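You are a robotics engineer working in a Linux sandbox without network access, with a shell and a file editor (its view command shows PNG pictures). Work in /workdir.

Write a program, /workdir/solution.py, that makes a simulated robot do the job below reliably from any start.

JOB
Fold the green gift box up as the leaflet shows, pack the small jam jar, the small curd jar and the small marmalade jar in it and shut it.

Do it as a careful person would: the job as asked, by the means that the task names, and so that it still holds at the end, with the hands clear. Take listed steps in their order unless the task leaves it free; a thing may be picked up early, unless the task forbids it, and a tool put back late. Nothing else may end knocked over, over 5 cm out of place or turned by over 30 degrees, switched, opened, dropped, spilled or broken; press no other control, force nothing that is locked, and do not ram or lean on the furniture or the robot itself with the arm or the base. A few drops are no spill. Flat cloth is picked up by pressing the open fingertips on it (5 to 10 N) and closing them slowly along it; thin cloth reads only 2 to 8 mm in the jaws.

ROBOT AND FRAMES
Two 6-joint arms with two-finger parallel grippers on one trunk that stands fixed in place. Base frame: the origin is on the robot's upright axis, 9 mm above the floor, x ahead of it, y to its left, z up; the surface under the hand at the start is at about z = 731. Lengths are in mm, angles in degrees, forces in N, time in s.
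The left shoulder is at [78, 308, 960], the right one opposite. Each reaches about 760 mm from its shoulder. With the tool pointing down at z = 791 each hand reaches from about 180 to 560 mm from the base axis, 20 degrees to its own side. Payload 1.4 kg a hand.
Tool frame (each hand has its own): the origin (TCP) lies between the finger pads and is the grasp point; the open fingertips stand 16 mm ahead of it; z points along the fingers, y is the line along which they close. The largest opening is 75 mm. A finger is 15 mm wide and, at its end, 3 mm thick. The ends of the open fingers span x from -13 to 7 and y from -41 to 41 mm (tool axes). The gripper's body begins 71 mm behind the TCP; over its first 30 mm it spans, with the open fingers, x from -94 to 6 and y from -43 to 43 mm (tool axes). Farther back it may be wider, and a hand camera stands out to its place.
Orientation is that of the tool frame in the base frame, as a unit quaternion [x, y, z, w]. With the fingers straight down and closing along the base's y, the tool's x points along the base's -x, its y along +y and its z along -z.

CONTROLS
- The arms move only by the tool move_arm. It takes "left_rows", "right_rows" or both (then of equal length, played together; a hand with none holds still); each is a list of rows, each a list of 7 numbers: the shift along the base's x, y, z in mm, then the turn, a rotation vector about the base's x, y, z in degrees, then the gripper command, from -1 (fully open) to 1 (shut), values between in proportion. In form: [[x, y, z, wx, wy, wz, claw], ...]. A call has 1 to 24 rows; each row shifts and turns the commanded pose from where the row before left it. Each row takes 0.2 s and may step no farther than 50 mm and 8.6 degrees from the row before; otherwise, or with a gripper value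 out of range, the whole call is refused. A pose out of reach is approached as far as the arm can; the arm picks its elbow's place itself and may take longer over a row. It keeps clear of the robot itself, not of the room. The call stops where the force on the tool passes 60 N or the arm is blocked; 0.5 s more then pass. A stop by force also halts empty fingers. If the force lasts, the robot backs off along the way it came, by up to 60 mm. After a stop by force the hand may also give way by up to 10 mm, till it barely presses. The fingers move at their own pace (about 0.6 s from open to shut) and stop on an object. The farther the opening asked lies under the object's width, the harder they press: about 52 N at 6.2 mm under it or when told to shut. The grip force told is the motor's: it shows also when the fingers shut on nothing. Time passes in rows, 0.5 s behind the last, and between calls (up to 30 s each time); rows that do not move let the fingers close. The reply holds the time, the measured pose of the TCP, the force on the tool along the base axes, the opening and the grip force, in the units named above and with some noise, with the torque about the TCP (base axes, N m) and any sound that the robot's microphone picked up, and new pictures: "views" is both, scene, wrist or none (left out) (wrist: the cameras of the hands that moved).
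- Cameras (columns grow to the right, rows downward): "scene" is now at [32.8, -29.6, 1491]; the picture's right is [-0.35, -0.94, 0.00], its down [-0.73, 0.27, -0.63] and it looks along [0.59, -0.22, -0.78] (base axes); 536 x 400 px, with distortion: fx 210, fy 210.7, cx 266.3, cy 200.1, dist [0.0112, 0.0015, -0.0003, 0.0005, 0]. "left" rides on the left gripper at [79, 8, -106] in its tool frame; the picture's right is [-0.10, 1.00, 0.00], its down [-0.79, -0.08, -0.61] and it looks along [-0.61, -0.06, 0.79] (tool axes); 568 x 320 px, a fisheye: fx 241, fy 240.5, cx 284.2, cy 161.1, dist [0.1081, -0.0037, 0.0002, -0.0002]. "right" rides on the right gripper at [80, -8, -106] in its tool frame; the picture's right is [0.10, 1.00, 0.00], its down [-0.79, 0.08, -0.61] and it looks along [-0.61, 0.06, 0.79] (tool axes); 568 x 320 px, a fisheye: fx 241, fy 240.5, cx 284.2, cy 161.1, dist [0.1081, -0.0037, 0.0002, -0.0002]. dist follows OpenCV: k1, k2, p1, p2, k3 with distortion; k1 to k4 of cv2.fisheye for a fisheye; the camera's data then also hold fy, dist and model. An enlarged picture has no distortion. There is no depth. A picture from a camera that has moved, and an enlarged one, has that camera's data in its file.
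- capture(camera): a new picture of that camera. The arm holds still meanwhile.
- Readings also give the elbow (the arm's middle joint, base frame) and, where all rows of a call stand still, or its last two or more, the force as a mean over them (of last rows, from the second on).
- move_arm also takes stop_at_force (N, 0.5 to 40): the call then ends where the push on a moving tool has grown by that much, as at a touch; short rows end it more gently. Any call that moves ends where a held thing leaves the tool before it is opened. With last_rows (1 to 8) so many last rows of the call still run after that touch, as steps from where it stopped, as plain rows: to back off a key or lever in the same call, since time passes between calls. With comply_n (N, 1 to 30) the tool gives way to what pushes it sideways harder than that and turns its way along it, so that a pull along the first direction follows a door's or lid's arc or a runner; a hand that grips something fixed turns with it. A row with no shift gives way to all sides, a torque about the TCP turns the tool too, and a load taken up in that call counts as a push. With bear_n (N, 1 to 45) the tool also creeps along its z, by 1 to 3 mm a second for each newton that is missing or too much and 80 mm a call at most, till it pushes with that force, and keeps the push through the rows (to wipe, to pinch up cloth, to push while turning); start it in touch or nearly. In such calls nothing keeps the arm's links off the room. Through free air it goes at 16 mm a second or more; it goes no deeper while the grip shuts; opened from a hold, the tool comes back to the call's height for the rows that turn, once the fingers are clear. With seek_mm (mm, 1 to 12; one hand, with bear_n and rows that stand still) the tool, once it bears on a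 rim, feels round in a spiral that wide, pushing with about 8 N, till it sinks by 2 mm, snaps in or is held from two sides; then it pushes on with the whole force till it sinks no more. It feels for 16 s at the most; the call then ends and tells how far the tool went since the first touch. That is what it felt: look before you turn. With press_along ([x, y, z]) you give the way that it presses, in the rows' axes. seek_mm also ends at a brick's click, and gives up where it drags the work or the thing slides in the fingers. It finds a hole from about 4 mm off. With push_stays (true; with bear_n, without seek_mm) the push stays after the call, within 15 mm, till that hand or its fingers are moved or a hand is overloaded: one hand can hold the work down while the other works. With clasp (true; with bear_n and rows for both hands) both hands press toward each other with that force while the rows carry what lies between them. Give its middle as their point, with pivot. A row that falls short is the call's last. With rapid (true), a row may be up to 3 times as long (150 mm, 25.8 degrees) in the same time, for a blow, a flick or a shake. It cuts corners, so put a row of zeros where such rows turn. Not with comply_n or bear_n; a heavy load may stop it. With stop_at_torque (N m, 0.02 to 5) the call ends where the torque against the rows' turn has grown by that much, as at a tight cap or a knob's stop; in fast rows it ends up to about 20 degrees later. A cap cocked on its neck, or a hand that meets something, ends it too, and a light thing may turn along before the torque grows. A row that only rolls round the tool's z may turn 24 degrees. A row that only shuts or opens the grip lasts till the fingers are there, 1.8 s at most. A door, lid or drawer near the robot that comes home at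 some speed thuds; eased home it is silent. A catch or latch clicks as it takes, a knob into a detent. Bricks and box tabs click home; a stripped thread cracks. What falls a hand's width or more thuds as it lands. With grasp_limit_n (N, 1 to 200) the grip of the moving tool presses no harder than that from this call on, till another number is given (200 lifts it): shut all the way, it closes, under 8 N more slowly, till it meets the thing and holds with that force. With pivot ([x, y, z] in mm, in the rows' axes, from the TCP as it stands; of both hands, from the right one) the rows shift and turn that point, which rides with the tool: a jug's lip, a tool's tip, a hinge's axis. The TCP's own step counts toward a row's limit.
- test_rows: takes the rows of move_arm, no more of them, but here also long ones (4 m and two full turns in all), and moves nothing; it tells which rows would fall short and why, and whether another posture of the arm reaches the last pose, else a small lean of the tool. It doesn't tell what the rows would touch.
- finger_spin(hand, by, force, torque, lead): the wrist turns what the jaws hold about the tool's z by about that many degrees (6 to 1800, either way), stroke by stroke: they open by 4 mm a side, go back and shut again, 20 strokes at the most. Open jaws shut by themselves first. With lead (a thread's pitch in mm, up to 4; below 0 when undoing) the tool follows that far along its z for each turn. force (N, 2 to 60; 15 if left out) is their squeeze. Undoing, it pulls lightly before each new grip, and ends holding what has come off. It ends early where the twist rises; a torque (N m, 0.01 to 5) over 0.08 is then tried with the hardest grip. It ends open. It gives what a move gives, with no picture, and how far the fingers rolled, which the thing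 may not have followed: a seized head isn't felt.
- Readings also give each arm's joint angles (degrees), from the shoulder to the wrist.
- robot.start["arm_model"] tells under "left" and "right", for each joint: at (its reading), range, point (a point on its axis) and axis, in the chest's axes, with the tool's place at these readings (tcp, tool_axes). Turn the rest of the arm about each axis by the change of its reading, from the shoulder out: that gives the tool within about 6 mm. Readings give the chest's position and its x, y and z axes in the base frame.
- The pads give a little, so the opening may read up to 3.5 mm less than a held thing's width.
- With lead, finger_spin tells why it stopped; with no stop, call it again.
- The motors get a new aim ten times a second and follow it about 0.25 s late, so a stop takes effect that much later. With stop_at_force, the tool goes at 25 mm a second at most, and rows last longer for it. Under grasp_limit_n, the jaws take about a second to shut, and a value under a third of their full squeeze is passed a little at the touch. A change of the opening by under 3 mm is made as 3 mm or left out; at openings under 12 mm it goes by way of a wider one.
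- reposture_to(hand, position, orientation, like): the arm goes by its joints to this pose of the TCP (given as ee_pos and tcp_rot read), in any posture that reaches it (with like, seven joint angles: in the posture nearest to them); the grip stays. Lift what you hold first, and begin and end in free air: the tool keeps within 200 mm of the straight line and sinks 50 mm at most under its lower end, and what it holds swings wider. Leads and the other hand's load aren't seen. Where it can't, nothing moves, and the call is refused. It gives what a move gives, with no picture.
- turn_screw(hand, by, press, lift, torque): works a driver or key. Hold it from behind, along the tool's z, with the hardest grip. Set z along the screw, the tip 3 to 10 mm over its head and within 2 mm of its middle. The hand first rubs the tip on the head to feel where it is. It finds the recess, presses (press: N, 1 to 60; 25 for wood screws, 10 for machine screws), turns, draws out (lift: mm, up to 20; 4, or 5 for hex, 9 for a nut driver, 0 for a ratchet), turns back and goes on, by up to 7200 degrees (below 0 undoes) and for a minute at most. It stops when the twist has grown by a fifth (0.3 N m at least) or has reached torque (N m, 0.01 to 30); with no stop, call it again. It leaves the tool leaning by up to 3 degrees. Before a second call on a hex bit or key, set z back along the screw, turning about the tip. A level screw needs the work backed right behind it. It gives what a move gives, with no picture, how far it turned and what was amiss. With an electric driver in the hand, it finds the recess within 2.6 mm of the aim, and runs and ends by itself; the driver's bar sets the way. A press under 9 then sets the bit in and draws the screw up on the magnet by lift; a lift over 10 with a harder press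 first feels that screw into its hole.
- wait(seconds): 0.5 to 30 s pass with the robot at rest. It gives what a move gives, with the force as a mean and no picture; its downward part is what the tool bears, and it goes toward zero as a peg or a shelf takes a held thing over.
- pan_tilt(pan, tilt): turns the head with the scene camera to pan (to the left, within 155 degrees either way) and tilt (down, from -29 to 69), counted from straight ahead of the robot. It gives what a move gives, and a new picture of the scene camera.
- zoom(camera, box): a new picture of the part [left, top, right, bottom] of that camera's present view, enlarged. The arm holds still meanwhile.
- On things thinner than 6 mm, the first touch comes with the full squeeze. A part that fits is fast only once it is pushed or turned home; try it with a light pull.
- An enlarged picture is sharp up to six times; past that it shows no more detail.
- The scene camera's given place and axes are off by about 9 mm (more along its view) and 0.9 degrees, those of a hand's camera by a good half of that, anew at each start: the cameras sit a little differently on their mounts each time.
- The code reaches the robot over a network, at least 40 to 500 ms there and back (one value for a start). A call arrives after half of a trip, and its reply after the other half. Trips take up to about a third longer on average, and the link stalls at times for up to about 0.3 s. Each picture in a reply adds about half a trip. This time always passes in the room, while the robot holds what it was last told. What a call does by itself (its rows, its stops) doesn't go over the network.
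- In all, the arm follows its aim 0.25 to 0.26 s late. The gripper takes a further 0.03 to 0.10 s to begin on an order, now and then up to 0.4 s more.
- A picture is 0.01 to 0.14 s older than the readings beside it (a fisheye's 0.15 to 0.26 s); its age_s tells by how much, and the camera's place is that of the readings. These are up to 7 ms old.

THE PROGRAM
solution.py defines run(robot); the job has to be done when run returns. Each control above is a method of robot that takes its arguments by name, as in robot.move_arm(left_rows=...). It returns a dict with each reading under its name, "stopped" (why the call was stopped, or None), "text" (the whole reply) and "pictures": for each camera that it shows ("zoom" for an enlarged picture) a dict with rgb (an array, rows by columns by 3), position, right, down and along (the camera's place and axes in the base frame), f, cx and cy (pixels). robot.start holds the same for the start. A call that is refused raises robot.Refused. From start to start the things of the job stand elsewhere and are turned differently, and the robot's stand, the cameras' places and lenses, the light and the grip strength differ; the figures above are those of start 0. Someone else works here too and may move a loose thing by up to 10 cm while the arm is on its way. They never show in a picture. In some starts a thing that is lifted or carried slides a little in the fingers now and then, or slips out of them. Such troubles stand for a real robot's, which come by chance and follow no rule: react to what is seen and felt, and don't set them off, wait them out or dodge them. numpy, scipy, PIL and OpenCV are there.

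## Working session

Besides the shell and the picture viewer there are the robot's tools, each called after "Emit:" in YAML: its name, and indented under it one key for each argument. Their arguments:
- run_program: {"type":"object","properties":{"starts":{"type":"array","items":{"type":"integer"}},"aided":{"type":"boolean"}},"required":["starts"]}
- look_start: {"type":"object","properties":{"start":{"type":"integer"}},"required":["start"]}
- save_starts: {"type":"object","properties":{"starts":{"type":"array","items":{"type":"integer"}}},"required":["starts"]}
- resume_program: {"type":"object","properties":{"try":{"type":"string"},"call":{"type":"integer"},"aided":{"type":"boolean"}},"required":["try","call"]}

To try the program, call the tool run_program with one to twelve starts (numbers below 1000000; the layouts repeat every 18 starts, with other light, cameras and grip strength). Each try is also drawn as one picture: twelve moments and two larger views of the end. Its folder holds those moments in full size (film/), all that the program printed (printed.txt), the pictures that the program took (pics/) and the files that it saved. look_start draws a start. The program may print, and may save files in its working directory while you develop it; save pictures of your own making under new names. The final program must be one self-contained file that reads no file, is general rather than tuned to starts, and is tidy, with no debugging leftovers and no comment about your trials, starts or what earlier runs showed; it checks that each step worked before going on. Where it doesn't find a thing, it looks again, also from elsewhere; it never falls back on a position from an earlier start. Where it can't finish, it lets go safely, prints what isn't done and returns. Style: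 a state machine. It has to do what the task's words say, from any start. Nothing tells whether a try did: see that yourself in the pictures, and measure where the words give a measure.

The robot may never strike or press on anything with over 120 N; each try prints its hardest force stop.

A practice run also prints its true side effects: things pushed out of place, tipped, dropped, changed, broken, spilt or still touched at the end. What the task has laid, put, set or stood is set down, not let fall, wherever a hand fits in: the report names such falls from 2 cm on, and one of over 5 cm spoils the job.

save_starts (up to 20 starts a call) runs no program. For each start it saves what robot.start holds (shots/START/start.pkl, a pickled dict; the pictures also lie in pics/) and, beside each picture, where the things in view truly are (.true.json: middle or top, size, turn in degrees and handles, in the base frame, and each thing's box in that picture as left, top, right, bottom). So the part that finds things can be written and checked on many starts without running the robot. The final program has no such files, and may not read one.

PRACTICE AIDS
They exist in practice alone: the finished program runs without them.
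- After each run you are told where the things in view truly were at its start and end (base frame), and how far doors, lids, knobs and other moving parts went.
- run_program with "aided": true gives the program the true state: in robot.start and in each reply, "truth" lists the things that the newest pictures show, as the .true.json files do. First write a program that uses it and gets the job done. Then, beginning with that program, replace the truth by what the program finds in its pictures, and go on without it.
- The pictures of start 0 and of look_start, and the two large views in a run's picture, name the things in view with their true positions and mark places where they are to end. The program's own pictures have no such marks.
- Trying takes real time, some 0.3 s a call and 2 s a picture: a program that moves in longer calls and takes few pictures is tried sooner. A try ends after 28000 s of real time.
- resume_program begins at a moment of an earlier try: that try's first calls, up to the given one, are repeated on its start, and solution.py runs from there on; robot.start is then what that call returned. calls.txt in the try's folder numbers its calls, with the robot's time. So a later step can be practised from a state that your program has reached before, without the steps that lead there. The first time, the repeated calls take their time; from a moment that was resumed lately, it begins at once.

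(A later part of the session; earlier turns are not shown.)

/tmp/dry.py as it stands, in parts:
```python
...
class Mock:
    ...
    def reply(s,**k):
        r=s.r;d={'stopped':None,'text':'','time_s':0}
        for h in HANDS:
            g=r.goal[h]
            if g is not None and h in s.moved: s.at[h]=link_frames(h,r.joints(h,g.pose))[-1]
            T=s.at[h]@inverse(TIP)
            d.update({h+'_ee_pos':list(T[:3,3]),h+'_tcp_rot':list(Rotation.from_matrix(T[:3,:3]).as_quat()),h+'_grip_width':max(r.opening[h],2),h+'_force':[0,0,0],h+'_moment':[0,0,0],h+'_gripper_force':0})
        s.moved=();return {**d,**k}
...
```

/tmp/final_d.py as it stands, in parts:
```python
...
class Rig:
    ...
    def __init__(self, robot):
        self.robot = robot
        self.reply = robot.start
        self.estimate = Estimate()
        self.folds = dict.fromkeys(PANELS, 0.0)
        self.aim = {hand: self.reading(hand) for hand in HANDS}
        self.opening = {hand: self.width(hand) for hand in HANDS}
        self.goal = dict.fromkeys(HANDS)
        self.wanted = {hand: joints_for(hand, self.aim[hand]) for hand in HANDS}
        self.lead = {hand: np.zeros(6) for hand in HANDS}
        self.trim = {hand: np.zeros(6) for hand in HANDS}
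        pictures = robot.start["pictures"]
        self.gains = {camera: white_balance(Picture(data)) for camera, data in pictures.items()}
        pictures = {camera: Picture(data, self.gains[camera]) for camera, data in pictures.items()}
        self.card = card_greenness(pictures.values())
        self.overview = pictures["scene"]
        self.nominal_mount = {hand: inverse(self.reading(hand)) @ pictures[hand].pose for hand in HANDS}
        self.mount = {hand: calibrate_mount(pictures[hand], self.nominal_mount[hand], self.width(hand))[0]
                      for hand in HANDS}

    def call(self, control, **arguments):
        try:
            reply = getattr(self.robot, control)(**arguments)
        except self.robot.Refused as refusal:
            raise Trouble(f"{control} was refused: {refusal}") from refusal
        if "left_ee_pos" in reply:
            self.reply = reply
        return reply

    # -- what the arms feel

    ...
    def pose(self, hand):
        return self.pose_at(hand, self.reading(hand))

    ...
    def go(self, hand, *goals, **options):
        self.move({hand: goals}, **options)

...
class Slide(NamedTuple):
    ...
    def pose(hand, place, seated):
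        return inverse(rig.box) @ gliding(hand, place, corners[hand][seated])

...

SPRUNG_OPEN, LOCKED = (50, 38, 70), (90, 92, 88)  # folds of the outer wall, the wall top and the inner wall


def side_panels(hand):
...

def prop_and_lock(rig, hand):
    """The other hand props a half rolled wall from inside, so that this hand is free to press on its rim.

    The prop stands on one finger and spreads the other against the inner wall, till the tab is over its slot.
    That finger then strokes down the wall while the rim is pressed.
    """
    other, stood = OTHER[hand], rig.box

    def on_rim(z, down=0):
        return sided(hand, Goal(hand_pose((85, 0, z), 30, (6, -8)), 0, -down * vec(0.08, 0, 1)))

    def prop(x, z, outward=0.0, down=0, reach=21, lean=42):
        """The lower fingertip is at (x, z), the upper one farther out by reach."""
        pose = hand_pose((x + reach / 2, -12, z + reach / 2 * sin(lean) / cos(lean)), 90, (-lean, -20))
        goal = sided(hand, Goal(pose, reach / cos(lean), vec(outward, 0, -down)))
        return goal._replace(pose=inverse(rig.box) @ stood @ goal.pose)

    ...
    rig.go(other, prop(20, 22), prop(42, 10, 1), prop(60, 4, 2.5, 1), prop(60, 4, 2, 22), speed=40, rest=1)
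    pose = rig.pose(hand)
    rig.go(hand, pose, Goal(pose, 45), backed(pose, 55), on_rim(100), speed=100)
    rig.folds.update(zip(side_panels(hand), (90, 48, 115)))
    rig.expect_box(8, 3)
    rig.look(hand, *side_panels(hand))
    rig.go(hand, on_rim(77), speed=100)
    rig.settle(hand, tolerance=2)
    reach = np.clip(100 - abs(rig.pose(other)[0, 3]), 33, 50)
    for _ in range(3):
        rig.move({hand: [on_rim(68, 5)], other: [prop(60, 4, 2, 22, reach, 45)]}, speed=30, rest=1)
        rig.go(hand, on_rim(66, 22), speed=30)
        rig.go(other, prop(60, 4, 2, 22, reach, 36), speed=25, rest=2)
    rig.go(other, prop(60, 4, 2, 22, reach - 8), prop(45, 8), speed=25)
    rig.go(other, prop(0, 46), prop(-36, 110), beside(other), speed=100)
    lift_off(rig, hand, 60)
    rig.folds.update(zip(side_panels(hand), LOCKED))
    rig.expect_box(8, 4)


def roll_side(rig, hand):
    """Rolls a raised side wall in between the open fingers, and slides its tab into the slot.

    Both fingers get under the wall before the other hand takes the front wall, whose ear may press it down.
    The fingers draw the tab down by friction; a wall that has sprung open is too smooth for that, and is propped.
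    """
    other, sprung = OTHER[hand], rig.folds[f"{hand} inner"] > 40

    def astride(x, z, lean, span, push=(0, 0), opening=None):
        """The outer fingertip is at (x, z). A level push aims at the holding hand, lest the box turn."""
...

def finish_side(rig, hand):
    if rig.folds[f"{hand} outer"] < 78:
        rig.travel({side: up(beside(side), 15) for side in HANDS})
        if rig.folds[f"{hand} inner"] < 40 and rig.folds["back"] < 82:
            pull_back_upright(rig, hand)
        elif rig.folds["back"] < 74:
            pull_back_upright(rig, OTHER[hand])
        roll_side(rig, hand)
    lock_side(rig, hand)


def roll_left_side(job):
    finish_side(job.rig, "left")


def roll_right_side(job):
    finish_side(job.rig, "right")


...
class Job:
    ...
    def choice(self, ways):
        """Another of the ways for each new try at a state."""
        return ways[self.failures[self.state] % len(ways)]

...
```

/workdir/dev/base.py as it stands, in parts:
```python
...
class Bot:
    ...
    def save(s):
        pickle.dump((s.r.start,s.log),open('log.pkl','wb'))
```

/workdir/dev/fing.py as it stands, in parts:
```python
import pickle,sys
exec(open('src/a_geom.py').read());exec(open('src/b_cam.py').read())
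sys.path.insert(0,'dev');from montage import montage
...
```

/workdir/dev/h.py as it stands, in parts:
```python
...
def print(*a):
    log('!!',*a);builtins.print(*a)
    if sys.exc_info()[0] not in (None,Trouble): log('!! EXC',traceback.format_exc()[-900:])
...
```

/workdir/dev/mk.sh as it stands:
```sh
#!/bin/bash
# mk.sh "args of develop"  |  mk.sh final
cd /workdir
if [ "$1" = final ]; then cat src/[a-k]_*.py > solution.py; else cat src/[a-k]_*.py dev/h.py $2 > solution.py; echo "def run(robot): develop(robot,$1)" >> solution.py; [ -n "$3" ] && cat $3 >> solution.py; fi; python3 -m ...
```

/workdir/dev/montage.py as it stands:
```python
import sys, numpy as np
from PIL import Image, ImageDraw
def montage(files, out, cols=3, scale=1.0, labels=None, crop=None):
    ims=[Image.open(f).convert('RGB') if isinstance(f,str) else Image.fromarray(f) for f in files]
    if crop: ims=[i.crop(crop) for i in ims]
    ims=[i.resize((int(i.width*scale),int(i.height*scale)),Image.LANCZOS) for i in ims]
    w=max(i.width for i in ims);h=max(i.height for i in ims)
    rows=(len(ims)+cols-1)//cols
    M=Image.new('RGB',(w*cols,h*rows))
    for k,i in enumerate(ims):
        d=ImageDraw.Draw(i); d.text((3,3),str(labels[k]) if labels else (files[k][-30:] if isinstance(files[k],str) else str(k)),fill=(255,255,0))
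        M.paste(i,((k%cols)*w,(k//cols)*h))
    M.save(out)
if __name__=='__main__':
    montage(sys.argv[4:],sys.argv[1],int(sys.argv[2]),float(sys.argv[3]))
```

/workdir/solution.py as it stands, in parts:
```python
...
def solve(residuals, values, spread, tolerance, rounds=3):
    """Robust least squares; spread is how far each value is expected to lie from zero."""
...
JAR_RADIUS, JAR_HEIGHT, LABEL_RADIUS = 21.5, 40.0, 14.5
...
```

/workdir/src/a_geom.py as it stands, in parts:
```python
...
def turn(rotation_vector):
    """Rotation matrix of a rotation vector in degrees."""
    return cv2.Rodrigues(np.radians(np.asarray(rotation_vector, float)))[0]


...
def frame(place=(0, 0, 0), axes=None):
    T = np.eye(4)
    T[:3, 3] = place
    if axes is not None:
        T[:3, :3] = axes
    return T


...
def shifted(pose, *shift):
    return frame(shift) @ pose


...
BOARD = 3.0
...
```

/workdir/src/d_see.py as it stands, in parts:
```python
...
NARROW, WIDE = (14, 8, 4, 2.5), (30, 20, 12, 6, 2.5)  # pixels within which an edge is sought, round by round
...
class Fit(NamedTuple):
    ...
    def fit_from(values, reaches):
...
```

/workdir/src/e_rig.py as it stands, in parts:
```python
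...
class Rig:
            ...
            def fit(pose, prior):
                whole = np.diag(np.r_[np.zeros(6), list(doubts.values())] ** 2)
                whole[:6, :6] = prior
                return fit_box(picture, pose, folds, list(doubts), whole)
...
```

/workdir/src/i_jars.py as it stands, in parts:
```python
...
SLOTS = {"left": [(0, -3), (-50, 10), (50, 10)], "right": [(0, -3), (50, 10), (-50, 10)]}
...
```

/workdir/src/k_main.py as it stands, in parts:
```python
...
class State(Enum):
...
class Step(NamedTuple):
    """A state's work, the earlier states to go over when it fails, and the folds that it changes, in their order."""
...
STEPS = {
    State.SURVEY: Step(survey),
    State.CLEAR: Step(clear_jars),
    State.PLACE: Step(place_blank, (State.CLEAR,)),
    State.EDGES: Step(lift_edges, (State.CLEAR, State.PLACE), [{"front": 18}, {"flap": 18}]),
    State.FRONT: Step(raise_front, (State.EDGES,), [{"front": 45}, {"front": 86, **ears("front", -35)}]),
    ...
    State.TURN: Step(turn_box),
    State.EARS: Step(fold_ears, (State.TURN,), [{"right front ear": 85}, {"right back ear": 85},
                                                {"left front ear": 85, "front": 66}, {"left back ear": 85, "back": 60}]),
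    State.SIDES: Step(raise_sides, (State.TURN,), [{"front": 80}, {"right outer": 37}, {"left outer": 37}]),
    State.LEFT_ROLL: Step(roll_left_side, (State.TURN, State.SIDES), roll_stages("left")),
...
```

View /tmp/m.png

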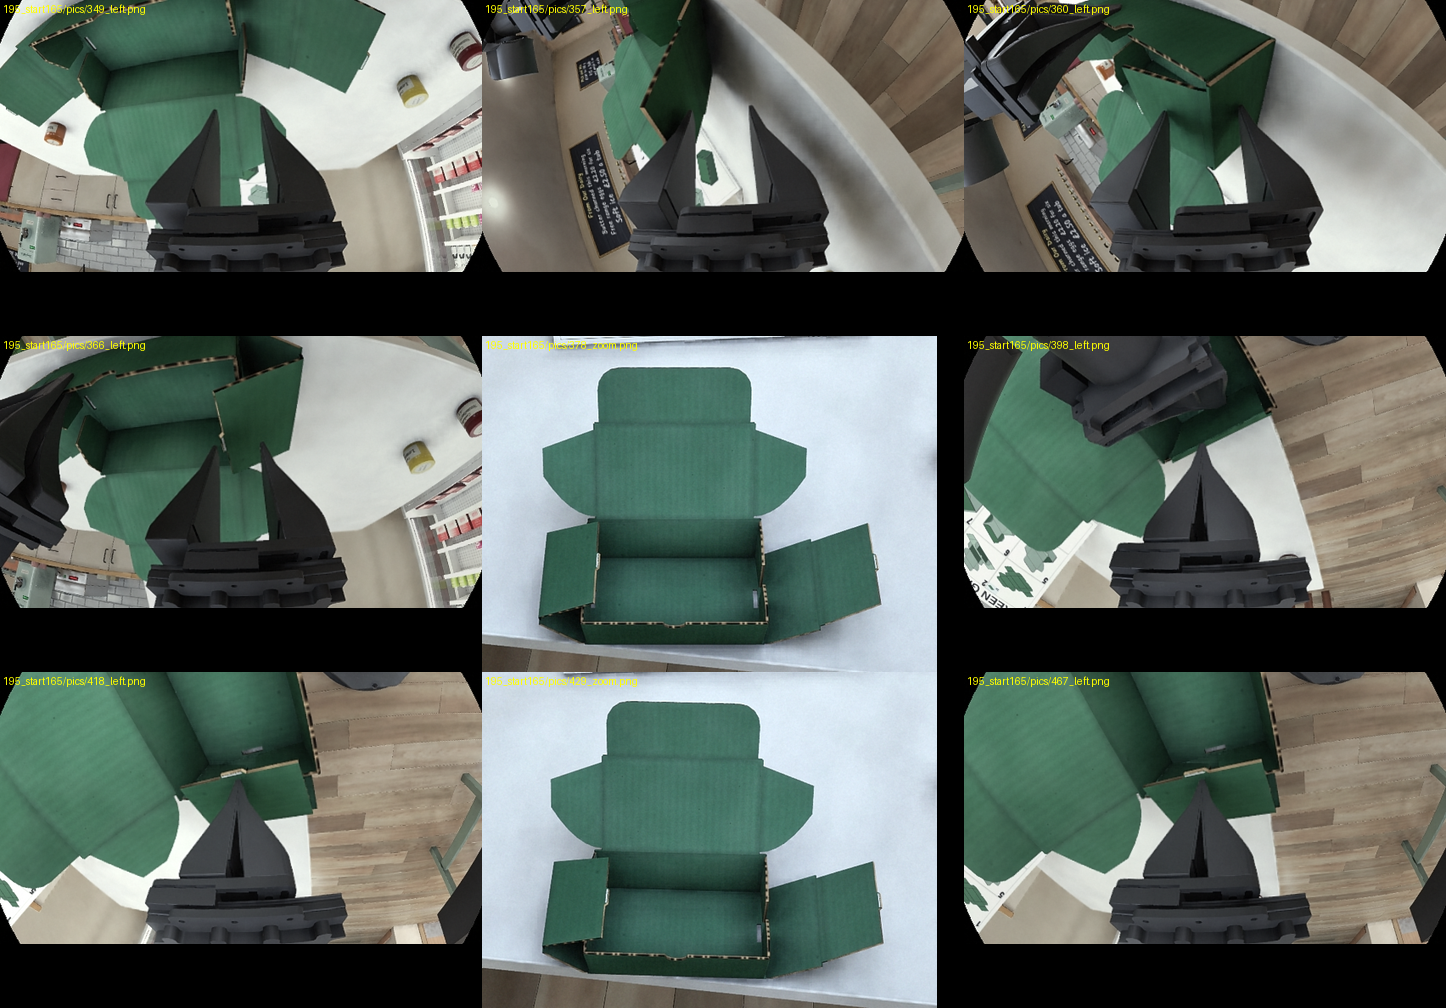

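```bash
cd /workdir && for s in 95 149 158 161; do echo "== $s: $(ls runs/195_start$s/pics | tail -1)"; cat runs/195_start$s/printed.txt; done; grep -l prop_and_lock runs/1[78]*/log.txt; f=$(grep -l prop_and_lock runs/18[0-6]*/log.txt | tail -1); echo $f; grep -E "prop_and_lock|click|lock_side|require_rolled|>" $f | cut -c1-190 | head -40; sed -n '385,420p' runs/195_start165/calls.txt | tr '\n' ';'; ls runs/195_start165 runs/195_start165/film
```

```text
== 95: 623_right.png
Trying to lift the blank's edges off the table: the right hand can't reach its place.
== 149: 682_left.png
Trying to lower the lid with its wings inside: the lid panel stands at 35 degrees.
Trying to lower the lid with its wings inside: the right hand has missed the card.
== 158: 616_right.png
Trying to slide the blank within reach: a finger has lost its corner.
Trying to roll the right side wall in: the right outer panel stands at 17 degrees.
Trying to raise the side walls: the box doesn't look as it should.
== 161: 578_zoom.png
The box is folded, packed and shut.
runs/177_start59/log.txt
runs/178_start59/log.txt
runs/179_start59/log.txt
runs/180_start59/log.txt
runs/181_start59/log.txt
runs/182_start59/log.txt
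runs/183_start59/log.txt
runs/184_start59/log.txt
runs/185_start59/log.txt
runs/186_start59/log.txt
runs/186_start59/log.txt
   422 m prop_and_lock R[ -9 -14  55] lag[-2  2  0] F[-3  1 -2] w27.4
      > 423 box 401 -9 -86 lt=43 li=97 lo=87 lfe=89 lbe=89 front=85 back=80 rfe=89 rbe=87 lid=-36
   425 m prop_and_lock R[-65 -26   4] lag[-5 14 10] F[ -4   1 -22] w28.3
      > 426 box 401 -3 -87 lt=48 li=118 lo=90 lfe=90 lbe=90 front=84 back=80 rfe=89 lid=-36 rbe=87
   427 m prop_and_lock L[-84   0  99] lag[-1  0  1] F[0 0 0] w0.0
      > 428 box 401 -3 -87 li=118 lfe=90 lo=90 lt=48 front=84 lbe=90 back=80 lid=-36 rfe=89 rbe=87
  429 look prop_and_lock l #3 67/92 err[-1.2  2.7] -1.1 lbe=81/90 lo=90/90 lt=48/48 li=115/118
   430 m prop_and_lock L[-84   0  76] lag[-1  0  1] F[ 1  0 -1] w0.0
      > 431 box 401 -3 -87 lt=48 li=118 lfe=90 lo=90 front=84 lbe=90 back=80 lid=-36 rfe=89 rbe=87
   432 m prop_and_lock L[-86  -2  68] lag[1 2 0] F[ 2  0 -7] w0.0 R[-64 -26  10] lag[-13  17  13] F[ -8   1 -23] w51.5
      > 433 box 401 -2 -87 lt=56 li=121 lfe=90 lo=90 front=85 lbe=90 back=80 lid=-36 rfe=89 rbe=87
   434 m prop_and_lock L[-87  -3  65] lag[2 3 1] F[  3   0 -24] w0.0
      > 435 box 401 -2 -87 lt=67 lfe=90 li=112 lo=90 front=85 lbe=90 back=80 lid=-36 rfe=89 rbe=87
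   436 m prop_and_lock R[-64 -25   8] lag[-12  16  10] F[ -5   1 -23] w45.6
      > 437 box 401 -2 -87 lt=69 li=111 lfe=90 lo=90 lbe=90 front=85 back=81 lid=-36 rfe=89 rbe=87
   438 m prop_and_lock L[-86  -2  66] lag[1 2 2] F[ 1  0 -5] w0.0 R[-63 -27   8] lag[-13  17  15] F[ -7   1 -22] w51.5
      > 439 box 401 -2 -87 lt=70 lfe=90 li=110 lo=90 front=85 lbe=90 back=81 lid=-36 rfe=89 rbe=87
   440 m prop_and_lock L[-87  -2  64] lag[2 2 2] F[  2   0 -23] w0.0
      > 441 box 401 -2 -87 lt=72 lfe=90 li=108 lo=90 lbe=90 front=85 back=81 lid=-36 rfe=89 rbe=87
   442 m prop_and_lock R[-64 -25   8] lag[-12  16  10] F[ -5   1 -23] w46.2
      > 443 box 401 -2 -87 lt=76 li=104 lfe=90 lo=90 lbe=90 front=85 back=81 lid=-36 rfe=89 rbe=87
  ! 444 heard: click
   445 m prop_and_lock R[-51 -11  19] lag[-2  2 -2] F[-1  0 -1] w28.0
      > 446 box 401 -2 -87 lt=91 li=89 lo=90 lfe=90 front=88 lbe=90 back=84 lid=-36 rfe=89 rbe=87
   447 m prop_and_lock R[189 -16 142] lag[ 1  1 -2] F[1 0 1] w28.0
      > 448 box 401 -2 -87 lt=94 li=87 lo=90 lfe=90 lbe=90 front=88 back=85 lid=-36
   451 m lock_side L[-86  -1  72] lag[1 1 2] F[ 0  0 -1] w0.0
  452 look require_rolled l #5 84/94 err[-2.3  3.6] -1.2 lbe=81/89 lo=92/90 lt=92/93 li=88/86
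   453 m lock_side L[-86  -1  71] lag[1 1 3] F[0 0 1] w0.0
   454 m lock_side L[-85  -2  72] lag[0 2 2] F[0 0 2] w0.0
   455 m lock_side L[-86   0  75] lag[ 1  0 -1] F[0 0 1] w0.0
   456 m lock_side L[-84   1  76] lag[-1 -1 -2] F[0 0 0] w0.0
   457 m lock_side L[-89  -3  63] lag[4 3 3] F[  1   0 -15] w0.0
  460 look require_rolled l #7 91/106 err[-0.9  4.4] -1.3 lo=90/90 lt=92/93 li=88/87
385 703.6 s capture;386 705.9 s move_arm;387 707.2 s move_arm;388 708.6 s move_arm;389 709.1 s capture;390 720.6 s move_arm;391 722.0 s move_arm;392 723.3 s move_arm;393 725.1 s move_arm;394 726.4 s move_arm;395 730.4 s move_arm;396 735.8 s move_arm;397 738.2 s move_arm;398 741.8 s move_arm;399 742.2 s capture;400 743.9 s move_arm;401 745.7 s move_arm;402 748.9 s move_arm;403 750.7 s move_arm;404 754.1 s move_arm;405 757.2 s move_arm;406 759.0 s move_arm;407 762.4 s move_arm;408 765.6 s move_arm;409 767.4 s move_arm;410 772.8 s move_arm;411 775.2 s move_arm;412 778.9 s move_arm;413 781.5 s move_arm;414 782.5 s move_arm;415 783.9 s move_arm;416 784.4 s capture;417 787.8 s move_arm;418 788.8 s move_arm;419 789.9 s move_arm;420 791.3 s move_arm;runs/195_start165:
calls.txt
film
film.png
pics
printed.txt
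solution.py

runs/195_start165/film:
00_0s.png
01_36s.png
02_74s.png
03_120s.png
04_185s.png
05_293s.png
06_427s.png
07_565s.png
08_690s.png
09_848s.png
10_981s.png
11_1131s.png
```

```bash
cd /workdir && P=runs/195_start165/pics; ls runs/187_start59/pics | grep png | awk -F_ '$1>270 && $1<420' | tr '\n' ' '; python3 - <<'E'
from PIL import Image
import numpy as np
P='/workdir/runs/195_start165/pics/'
ims=[]
for n in ('398_left','449_left','508_left','557_left'):
    im=Image.open(P+n+'.png').convert('RGB').crop((130,0,400,170)).resize((675,425),Image.LANCZOS)
    a=np.asarray(im)/255.;ims.append((a**0.55*255).astype(np.uint8))
Image.fromarray(np.vstack([np.hstack(ims[:2]),np.hstack(ims[2:])])).save('/tmp/m.png')
E
```

```text
273_right.png 276_right.png 286_right.png 289_right.png 293_left.png 301_left.png 307_left.png 311_right.png 332_left.png 336_right.png 343_right.png 347_left.png 352_right.png 360_right.png 363_right.png 367_right.png 374_right.png 378_left.png 386_left.png 389_left.png 393_left.png 400_left.png 408_right.png 416_right.png 
```

View /tmp/m.png

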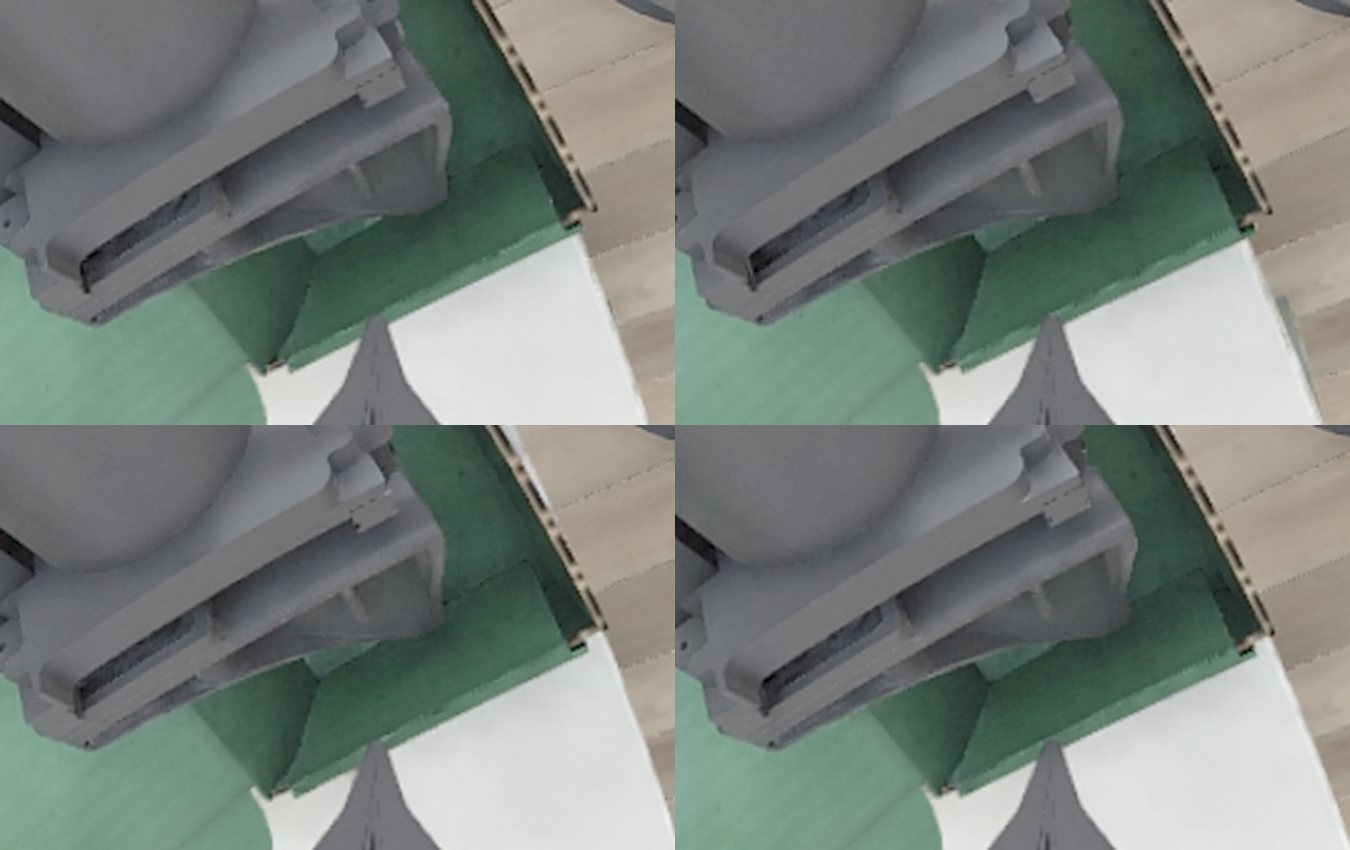

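```bash
cd /workdir && cp src/h_walls.py /tmp/h_e0.py && cp src/e_rig.py /tmp/e_d.py && python3 - <<'E'
p='src/h_walls.py'
s=open(p).read()
def rep(a,b):
    global s
    assert s.count(a)==1,a
    s=s.replace(a,b)
rep('''# folds of the outer wall, the wall top and the inner wall
''','''# folds of the outer wall, the wall top and the inner wall
LOCKING_EFFORTS = ((22, 0), (22, 0), (34, 0), (34, 6), (42, 3), (30, -3))  # the press on the rim, the prop's extra reach
''')
rep('def prop_and_lock(rig, hand):','def prop_and_lock(rig, hand, force, extra):')
rep('That finger then strokes down the wall while the rim is pressed.','That finger then strokes down the wall while the rim is pressed, till the tab clicks.')
rep('''    reach = np.clip(100 - abs(rig.pose(other)[0, 3]), 33, 50)
    for _ in range(3):
''','''    reach, clicks = np.clip(100 - abs(rig.pose(other)[0, 3]), 33, 46) + extra, rig.clicks
    for down in (22, (22 + force) / 2, force, force):
''')
rep('''        rig.go(hand, on_rim(66, 22), speed=30)
        rig.go(other, prop(60, 4, 2, 22, reach, 36), speed=25, rest=2)
''','''        rig.go(hand, on_rim(66, down), speed=30)
        rig.go(other, prop(60, 4, 2, 22, reach, 36), speed=25, rest=2)
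        if rig.clicks > clicks:
            break
''')
rep('def roll_side(rig, hand):','def roll_side(rig, hand, effort):')
rep('        prop_and_lock(rig, hand)\n','        prop_and_lock(rig, hand, *effort)\n')
rep('''def finish_side(rig, hand):
''','''def finish_side(job, hand):
    rig = job.rig
''')
rep('        roll_side(rig, hand)\n','        roll_side(rig, hand, job.choice(LOCKING_EFFORTS))\n')
rep('finish_side(job.rig, "left")','finish_side(job, "left")')
rep('finish_side(job.rig, "right")','finish_side(job, "right")')
open(p,'w').write(s)
p='src/e_rig.py'
s=open(p).read()
rep('''        self.reply = robot.start
''','''        self.reply = robot.start
        self.clicks = 0
''')
rep('''            self.reply = reply
        return reply
''','''            self.reply = reply
        self.clicks += "click" in reply.get("text", "")
        return reply
''')
open(p,'w').write(s)
E
dev/mk.sh final && cp solution.py /tmp/final_e.py && diff /tmp/final_d.py solution.py; awk 'length>124 {print FILENAME": "FNR": "length}' solution.py; grep -n "def lift_edges" -A22 src/h_walls.py; sed -n 16,60p src/h_walls.py
```

```text
865a866
>         self.clicks = 0
889a891
>         self.clicks += "click" in reply.get("text", "")
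1740a1743
> LOCKING_EFFORTS = ((22, 0), (22, 0), (34, 0), (34, 6), (42, 3), (30, -3))  # the press on the rim, the prop's extra reach
1816c1819
< def prop_and_lock(rig, hand):
---
> def prop_and_lock(rig, hand, force, extra):
1820c1823
<     That finger then strokes down the wall while the rim is pressed.
---
>     That finger then strokes down the wall while the rim is pressed, till the tab clicks.
1843,1844c1846,1847
<     reach = np.clip(100 - abs(rig.pose(other)[0, 3]), 33, 50)
<     for _ in range(3):
---
>     reach, clicks = np.clip(100 - abs(rig.pose(other)[0, 3]), 33, 46) + extra, rig.clicks
>     for down in (22, (22 + force) / 2, force, force):
1846c1849
<         rig.go(hand, on_rim(66, 22), speed=30)
---
>         rig.go(hand, on_rim(66, down), speed=30)
1847a1851,1852
>         if rig.clicks > clicks:
>             break
1855c1860
< def roll_side(rig, hand):
---
> def roll_side(rig, hand, effort):
1884c1889
<         prop_and_lock(rig, hand)
---
>         prop_and_lock(rig, hand, *effort)
1929c1934,1935
< def finish_side(rig, hand):
---
> def finish_side(job, hand):
>     rig = job.rig
1936c1942
<         roll_side(rig, hand)
---
>         roll_side(rig, hand, job.choice(LOCKING_EFFORTS))
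1941c1947
<     finish_side(job.rig, "left")
---
>     finish_side(job, "left")
1945c1951
<     finish_side(job.rig, "right")
---
>     finish_side(job, "right")
solution.py: 580: 125
solution.py: 2150: 126
76:def lift_edges(job):
77-    if job.rig.folds["front"] < 45:
78-        lift_edge(job, "front", (30, -LID_Y))
79-    if job.rig.folds["back"] < 28:
80-        lift_edge(job, "flap", (0, END_Y))
81-
82-
83-def wall_stroke(side, steps, radius, drag=0.0):
84-    """Goals on the outside of the back (side 1) or front wall (-1); steps: wall angle, elevation, force."""
85-    goals = []
86-    for angle, elevation, force in steps:
87-        along, inward = vec(0, side * cos(angle), sin(angle)), vec(0, -side * sin(angle), cos(angle))
88-        tip = vec(-30, side * HALF_Y, BOARD / 2) + radius * along - 4.2 * inward
89-        goals.append(Goal(pusher(tip, 90 - side * (90 - elevation), 10), 0,
90-                          force * inward + min(force, 12) * drag * along))
91-    return goals
92-
93-
94-def raise_front(job):
95-    """The wall is folded far over, since it springs back by nearly half."""
96-    rig, hand, other = job.rig, "right", "left"
97-    if rig.folds["front"] > 75:
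98-        return
def prise_up(rig, name, edge, squeeze, shove, brace):
    """Bends a flat panel up: one finger presses behind its crease while the other squeezes its free edge.

    A stiff crease takes a shove that would slide the blank, unless the other hand braces it from behind.
    """
    out, edge, span, gap = np.sign(edge[1]) * Y, vec(*edge, 0), 74, 5.5
    hand = "left" if brace and out[1] < 0 else "right"
    other, axis, pin = OTHER[hand], np.cross(out, Z), pusher(edge - 195 * out + 4 * Z, 90 + 29 * out[1], 14)

    def standing(lean):
        level = up(about(edge, lean * Y) @ hand_pose(edge + (gap - span / 2) * out, 180), 6 * sin(lean))
        return about(edge + gap * out, -2.4 * axis) @ level

    def goal(pose, inner, outer, opening):
        arm = pose[:3, 1] * np.sign(pose[:3, 1] @ out) * span / 2000
        return Goal(pose, opening, inner + outer, np.cross(arm, outer - inner))

    def tipped(angle):
        return about(edge - (span - gap) * out + BOARD * Z, angle * axis) @ shifted(landed, *(-gap / 2 * out))

    def bracing(force):
        return {other: [Goal(pin, push=force * out - 28 * Z)]} if brace else {}

    landed = max(map(standing, range(0, 31, 3)), key=lambda pose: min(joint_margin(hand, rig.box @ pose), 20))
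    holding = -(27.5 + 0.75 * shove) * Z - shove * out
    rig.travel({hand: Goal(backed(landed, 60), span), other: Goal(up(pin, 80), 0) if brace else aside(rig, other)})
    if brace:
        press(rig, other, pin, 28)
    rig.go(hand, up(landed, 12))
    rig.look(hand)
    rig.settle(hand, tolerance=2.5)
    rig.go(hand, goal(landed, -Z, -Z, span), speed=30)
    rig.go(hand, goal(landed, -20 * Z, -8 * Z, span), speed=100)
    rig.move({hand: [goal(tipped(0), holding, -5 * Z, 0)]} | bracing(brace), grasp_limit_n=squeeze, rest=2)
    angle = 0
    while angle + rig.folds[name] < 38 and rig.width(hand) > 57:
        angle += 8
        rig.go(hand, goal(tipped(angle), holding, 4 * Z, 0), speed=40)
    rig.move({hand: [goal(tipped(angle), -10 * Z, 0 * Z, FULL_OPENING)]} | bracing(0), rest=1)
    rig.move({hand: [tipped(angle), backed(tipped(angle), 25), backed(landed, 80)]} | bracing(0), grasp_limit_n=200)
    if brace:
        lift_off(rig, other, 80)
    rig.folds[name] = 12
    rig.expect_box(8, 2)
    rig.look(hand, name, doubt=6)
```

```bash
cd /workdir && for s in 95 149 158; do ls runs/195_start$s/pics | grep png | tail -9 | tr '\n' ' '; echo; done; python3 dev/montage.py /tmp/m.png 4 0.62 $(for s in 95 149 158; do ls runs/195_start$s/pics/*.png | tail -4; done)
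```

```text
590_right.png 593_right.png 599_right.png 604_left.png 610_right.png 612_right.png 615_left.png 617_left.png 623_right.png 
644_zoom.png 647_left.png 653_right.png 657_right.png 669_scene.png 670_zoom.png 673_right.png 679_right.png 682_left.png 
582_left.png 588_right.png 590_right.png 593_left.png 595_left.png 601_right.png 606_left.png 610_right.png 616_right.png 
```

View /tmp/m.png

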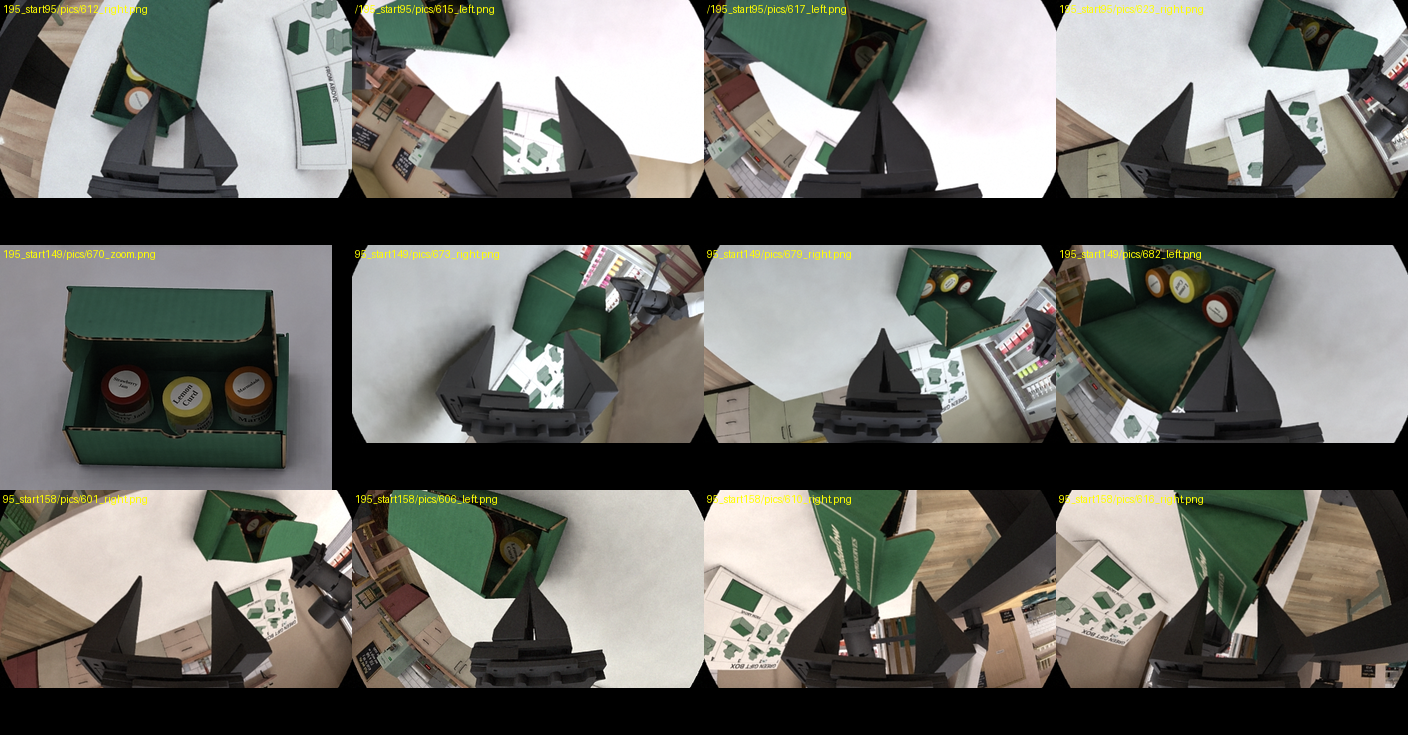

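```bash
cd /workdir && awk 'length>120 {print FILENAME":"FNR":"length": "$0}' src/[a-k]_*.py; sed -n 1,40p solution.py
```

```text
src/d_see.py:154:125:                 best = max(best, fit_from(np.linalg.solve(root, best.change) + size * step, WIDE), key=lambda fit: fit.share)
src/e_rig.py:185:122:         """Sends the first of the steps, each an aim and an opening for some hands, and returns those still to be made."""
src/h_walls.py:304:121: LOCKING_EFFORTS = ((22, 0), (22, 0), (34, 0), (34, 6), (42, 3), (30, -3))  # the press on the rim, the prop's extra reach
src/i_jars.py:23:123:     return min(itertools.permutations(SLOTS["left"], len(spots)), key=lambda slots: np.sum(np.subtract(slots, spots) ** 2))
src/i_jars.py:180:124:         return rig.box @ frame((*slot, BOARD + JAR_HEIGHT / 2), turn((-90 * side - closing) * Z)) @ shifted(grasp, *-middle)
src/i_jars.py:199:126:     here, there = (sided(hand, hand_pose((side * x + 3, np.clip(y, -17, 17), 29), 180, (8, -y / 3))) for x, y in (spot, slot))
src/i_jars.py:215:121:     """Stands packed jars back in their slots. Elsewhere they would be in the way of the next jar, a wing or the flap."""
src/k_main.py:83:121:                                                 {"left front ear": 85, "front": 66}, {"left back ear": 85, "back": 60}]),
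import contextlib
import copy
import itertools
import math
import operator
import re
import time
from collections import Counter
from enum import Enum
from typing import Callable, NamedTuple

import cv2
import numpy as np
from scipy.spatial.transform import Rotation

X, Y, Z = np.eye(3)
HANDS = ("left", "right")
OTHER = {"left": "right", "right": "left"}


class Trouble(Exception):
    """A step didn't go as planned."""


def require(condition, complaint):
    if not condition:
        raise Trouble(complaint)


# ---------------------------------------------------------------- frames

def vec(*values):
    return np.array(values, float)


def unit(v):
    return np.asarray(v, float) / np.linalg.norm(v)


def sin(deg):
```

```bash
cd /workdir && python3 - <<'E'
def rep(p,a,b):
    s=open(p).read();assert s.count(a)==1,a
    open(p,'w').write(s.replace(a,b))
rep('src/d_see.py','''                best = max(best, fit_from(np.linalg.solve(root, best.change) + size * step, WIDE), key=lambda fit: fit.share)''',
'''                best = max(best, fit_from(np.linalg.solve(root, best.change) + size * step, WIDE),
                           key=lambda fit: fit.share)''')
rep('src/e_rig.py','and returns those still to be made.','and returns the rest.')
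rep('src/h_walls.py','''LOCKING_EFFORTS = ((22, 0), (22, 0), (34, 0), (34, 6), (42, 3), (30, -3))  # the press on the rim, the prop's extra reach''',
'''LOCKING_EFFORTS = ((22, 0), (22, 0), (34, 0), (34, 6), (42, 3), (30, -3))  # press on the rim, the prop's extra reach''')
rep('src/i_jars.py','''    return min(itertools.permutations(SLOTS["left"], len(spots)), key=lambda slots: np.sum(np.subtract(slots, spots) ** 2))''',
'''    return min(itertools.permutations(SLOTS["left"], len(spots)),
               key=lambda slots: np.sum(np.subtract(slots, spots) ** 2))''')
rep('src/i_jars.py','''        return rig.box @ frame((*slot, BOARD + JAR_HEIGHT / 2), turn((-90 * side - closing) * Z)) @ shifted(grasp, *-middle)''',
'''        packed = rig.box @ frame((*slot, BOARD + JAR_HEIGHT / 2), turn((-90 * side - closing) * Z))
        return packed @ shifted(grasp, *-middle)''')
rep('src/i_jars.py','''180, (8, -y / 3))) for x, y in (spot, slot))''','''180, (8, -y / 3)))
                   for x, y in (spot, slot))''')
rep('src/i_jars.py','Elsewhere they would be in the way of the next jar','Elsewhere they would block the next jar')
rep('src/k_main.py','''    State.EARS: Step(fold_ears, (State.TURN,), [{"right front ear": 85}, {"right back ear": 85},
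                                                {"left front ear": 85, "front": 66}, {"left back ear": 85, "back": 60}]),''',
'''    State.EARS: Step(fold_ears, (State.TURN,),
                     [{"right front ear": 85}, {"right back ear": 85},
                      {"left front ear": 85, "front": 66}, {"left back ear": 85, "back": 60}]),''')
s=open('src/a_geom.py').read()
if not s.startswith('"""'):
    open('src/a_geom.py','w').write('''"""Folds the green gift box, packs the three small jars in it and shuts it.

A state machine (State, STEPS and Job, at the end) follows the leaflet. A model of the box is fitted to the cameras'
pictures, which tells where the box stands, how far each panel is folded and where the hands truly are.
Lengths are in mm, angles in degrees and forces in N.
"""
'''+s)
E
dev/mk.sh final && cp solution.py /tmp/final_e.py && cp solution.py old/final_e.py && awk 'length>120' solution.py | wc -l && (cd /tmp && python3 -c "import final_e; print('ok')")
```

```text
0
ok
```

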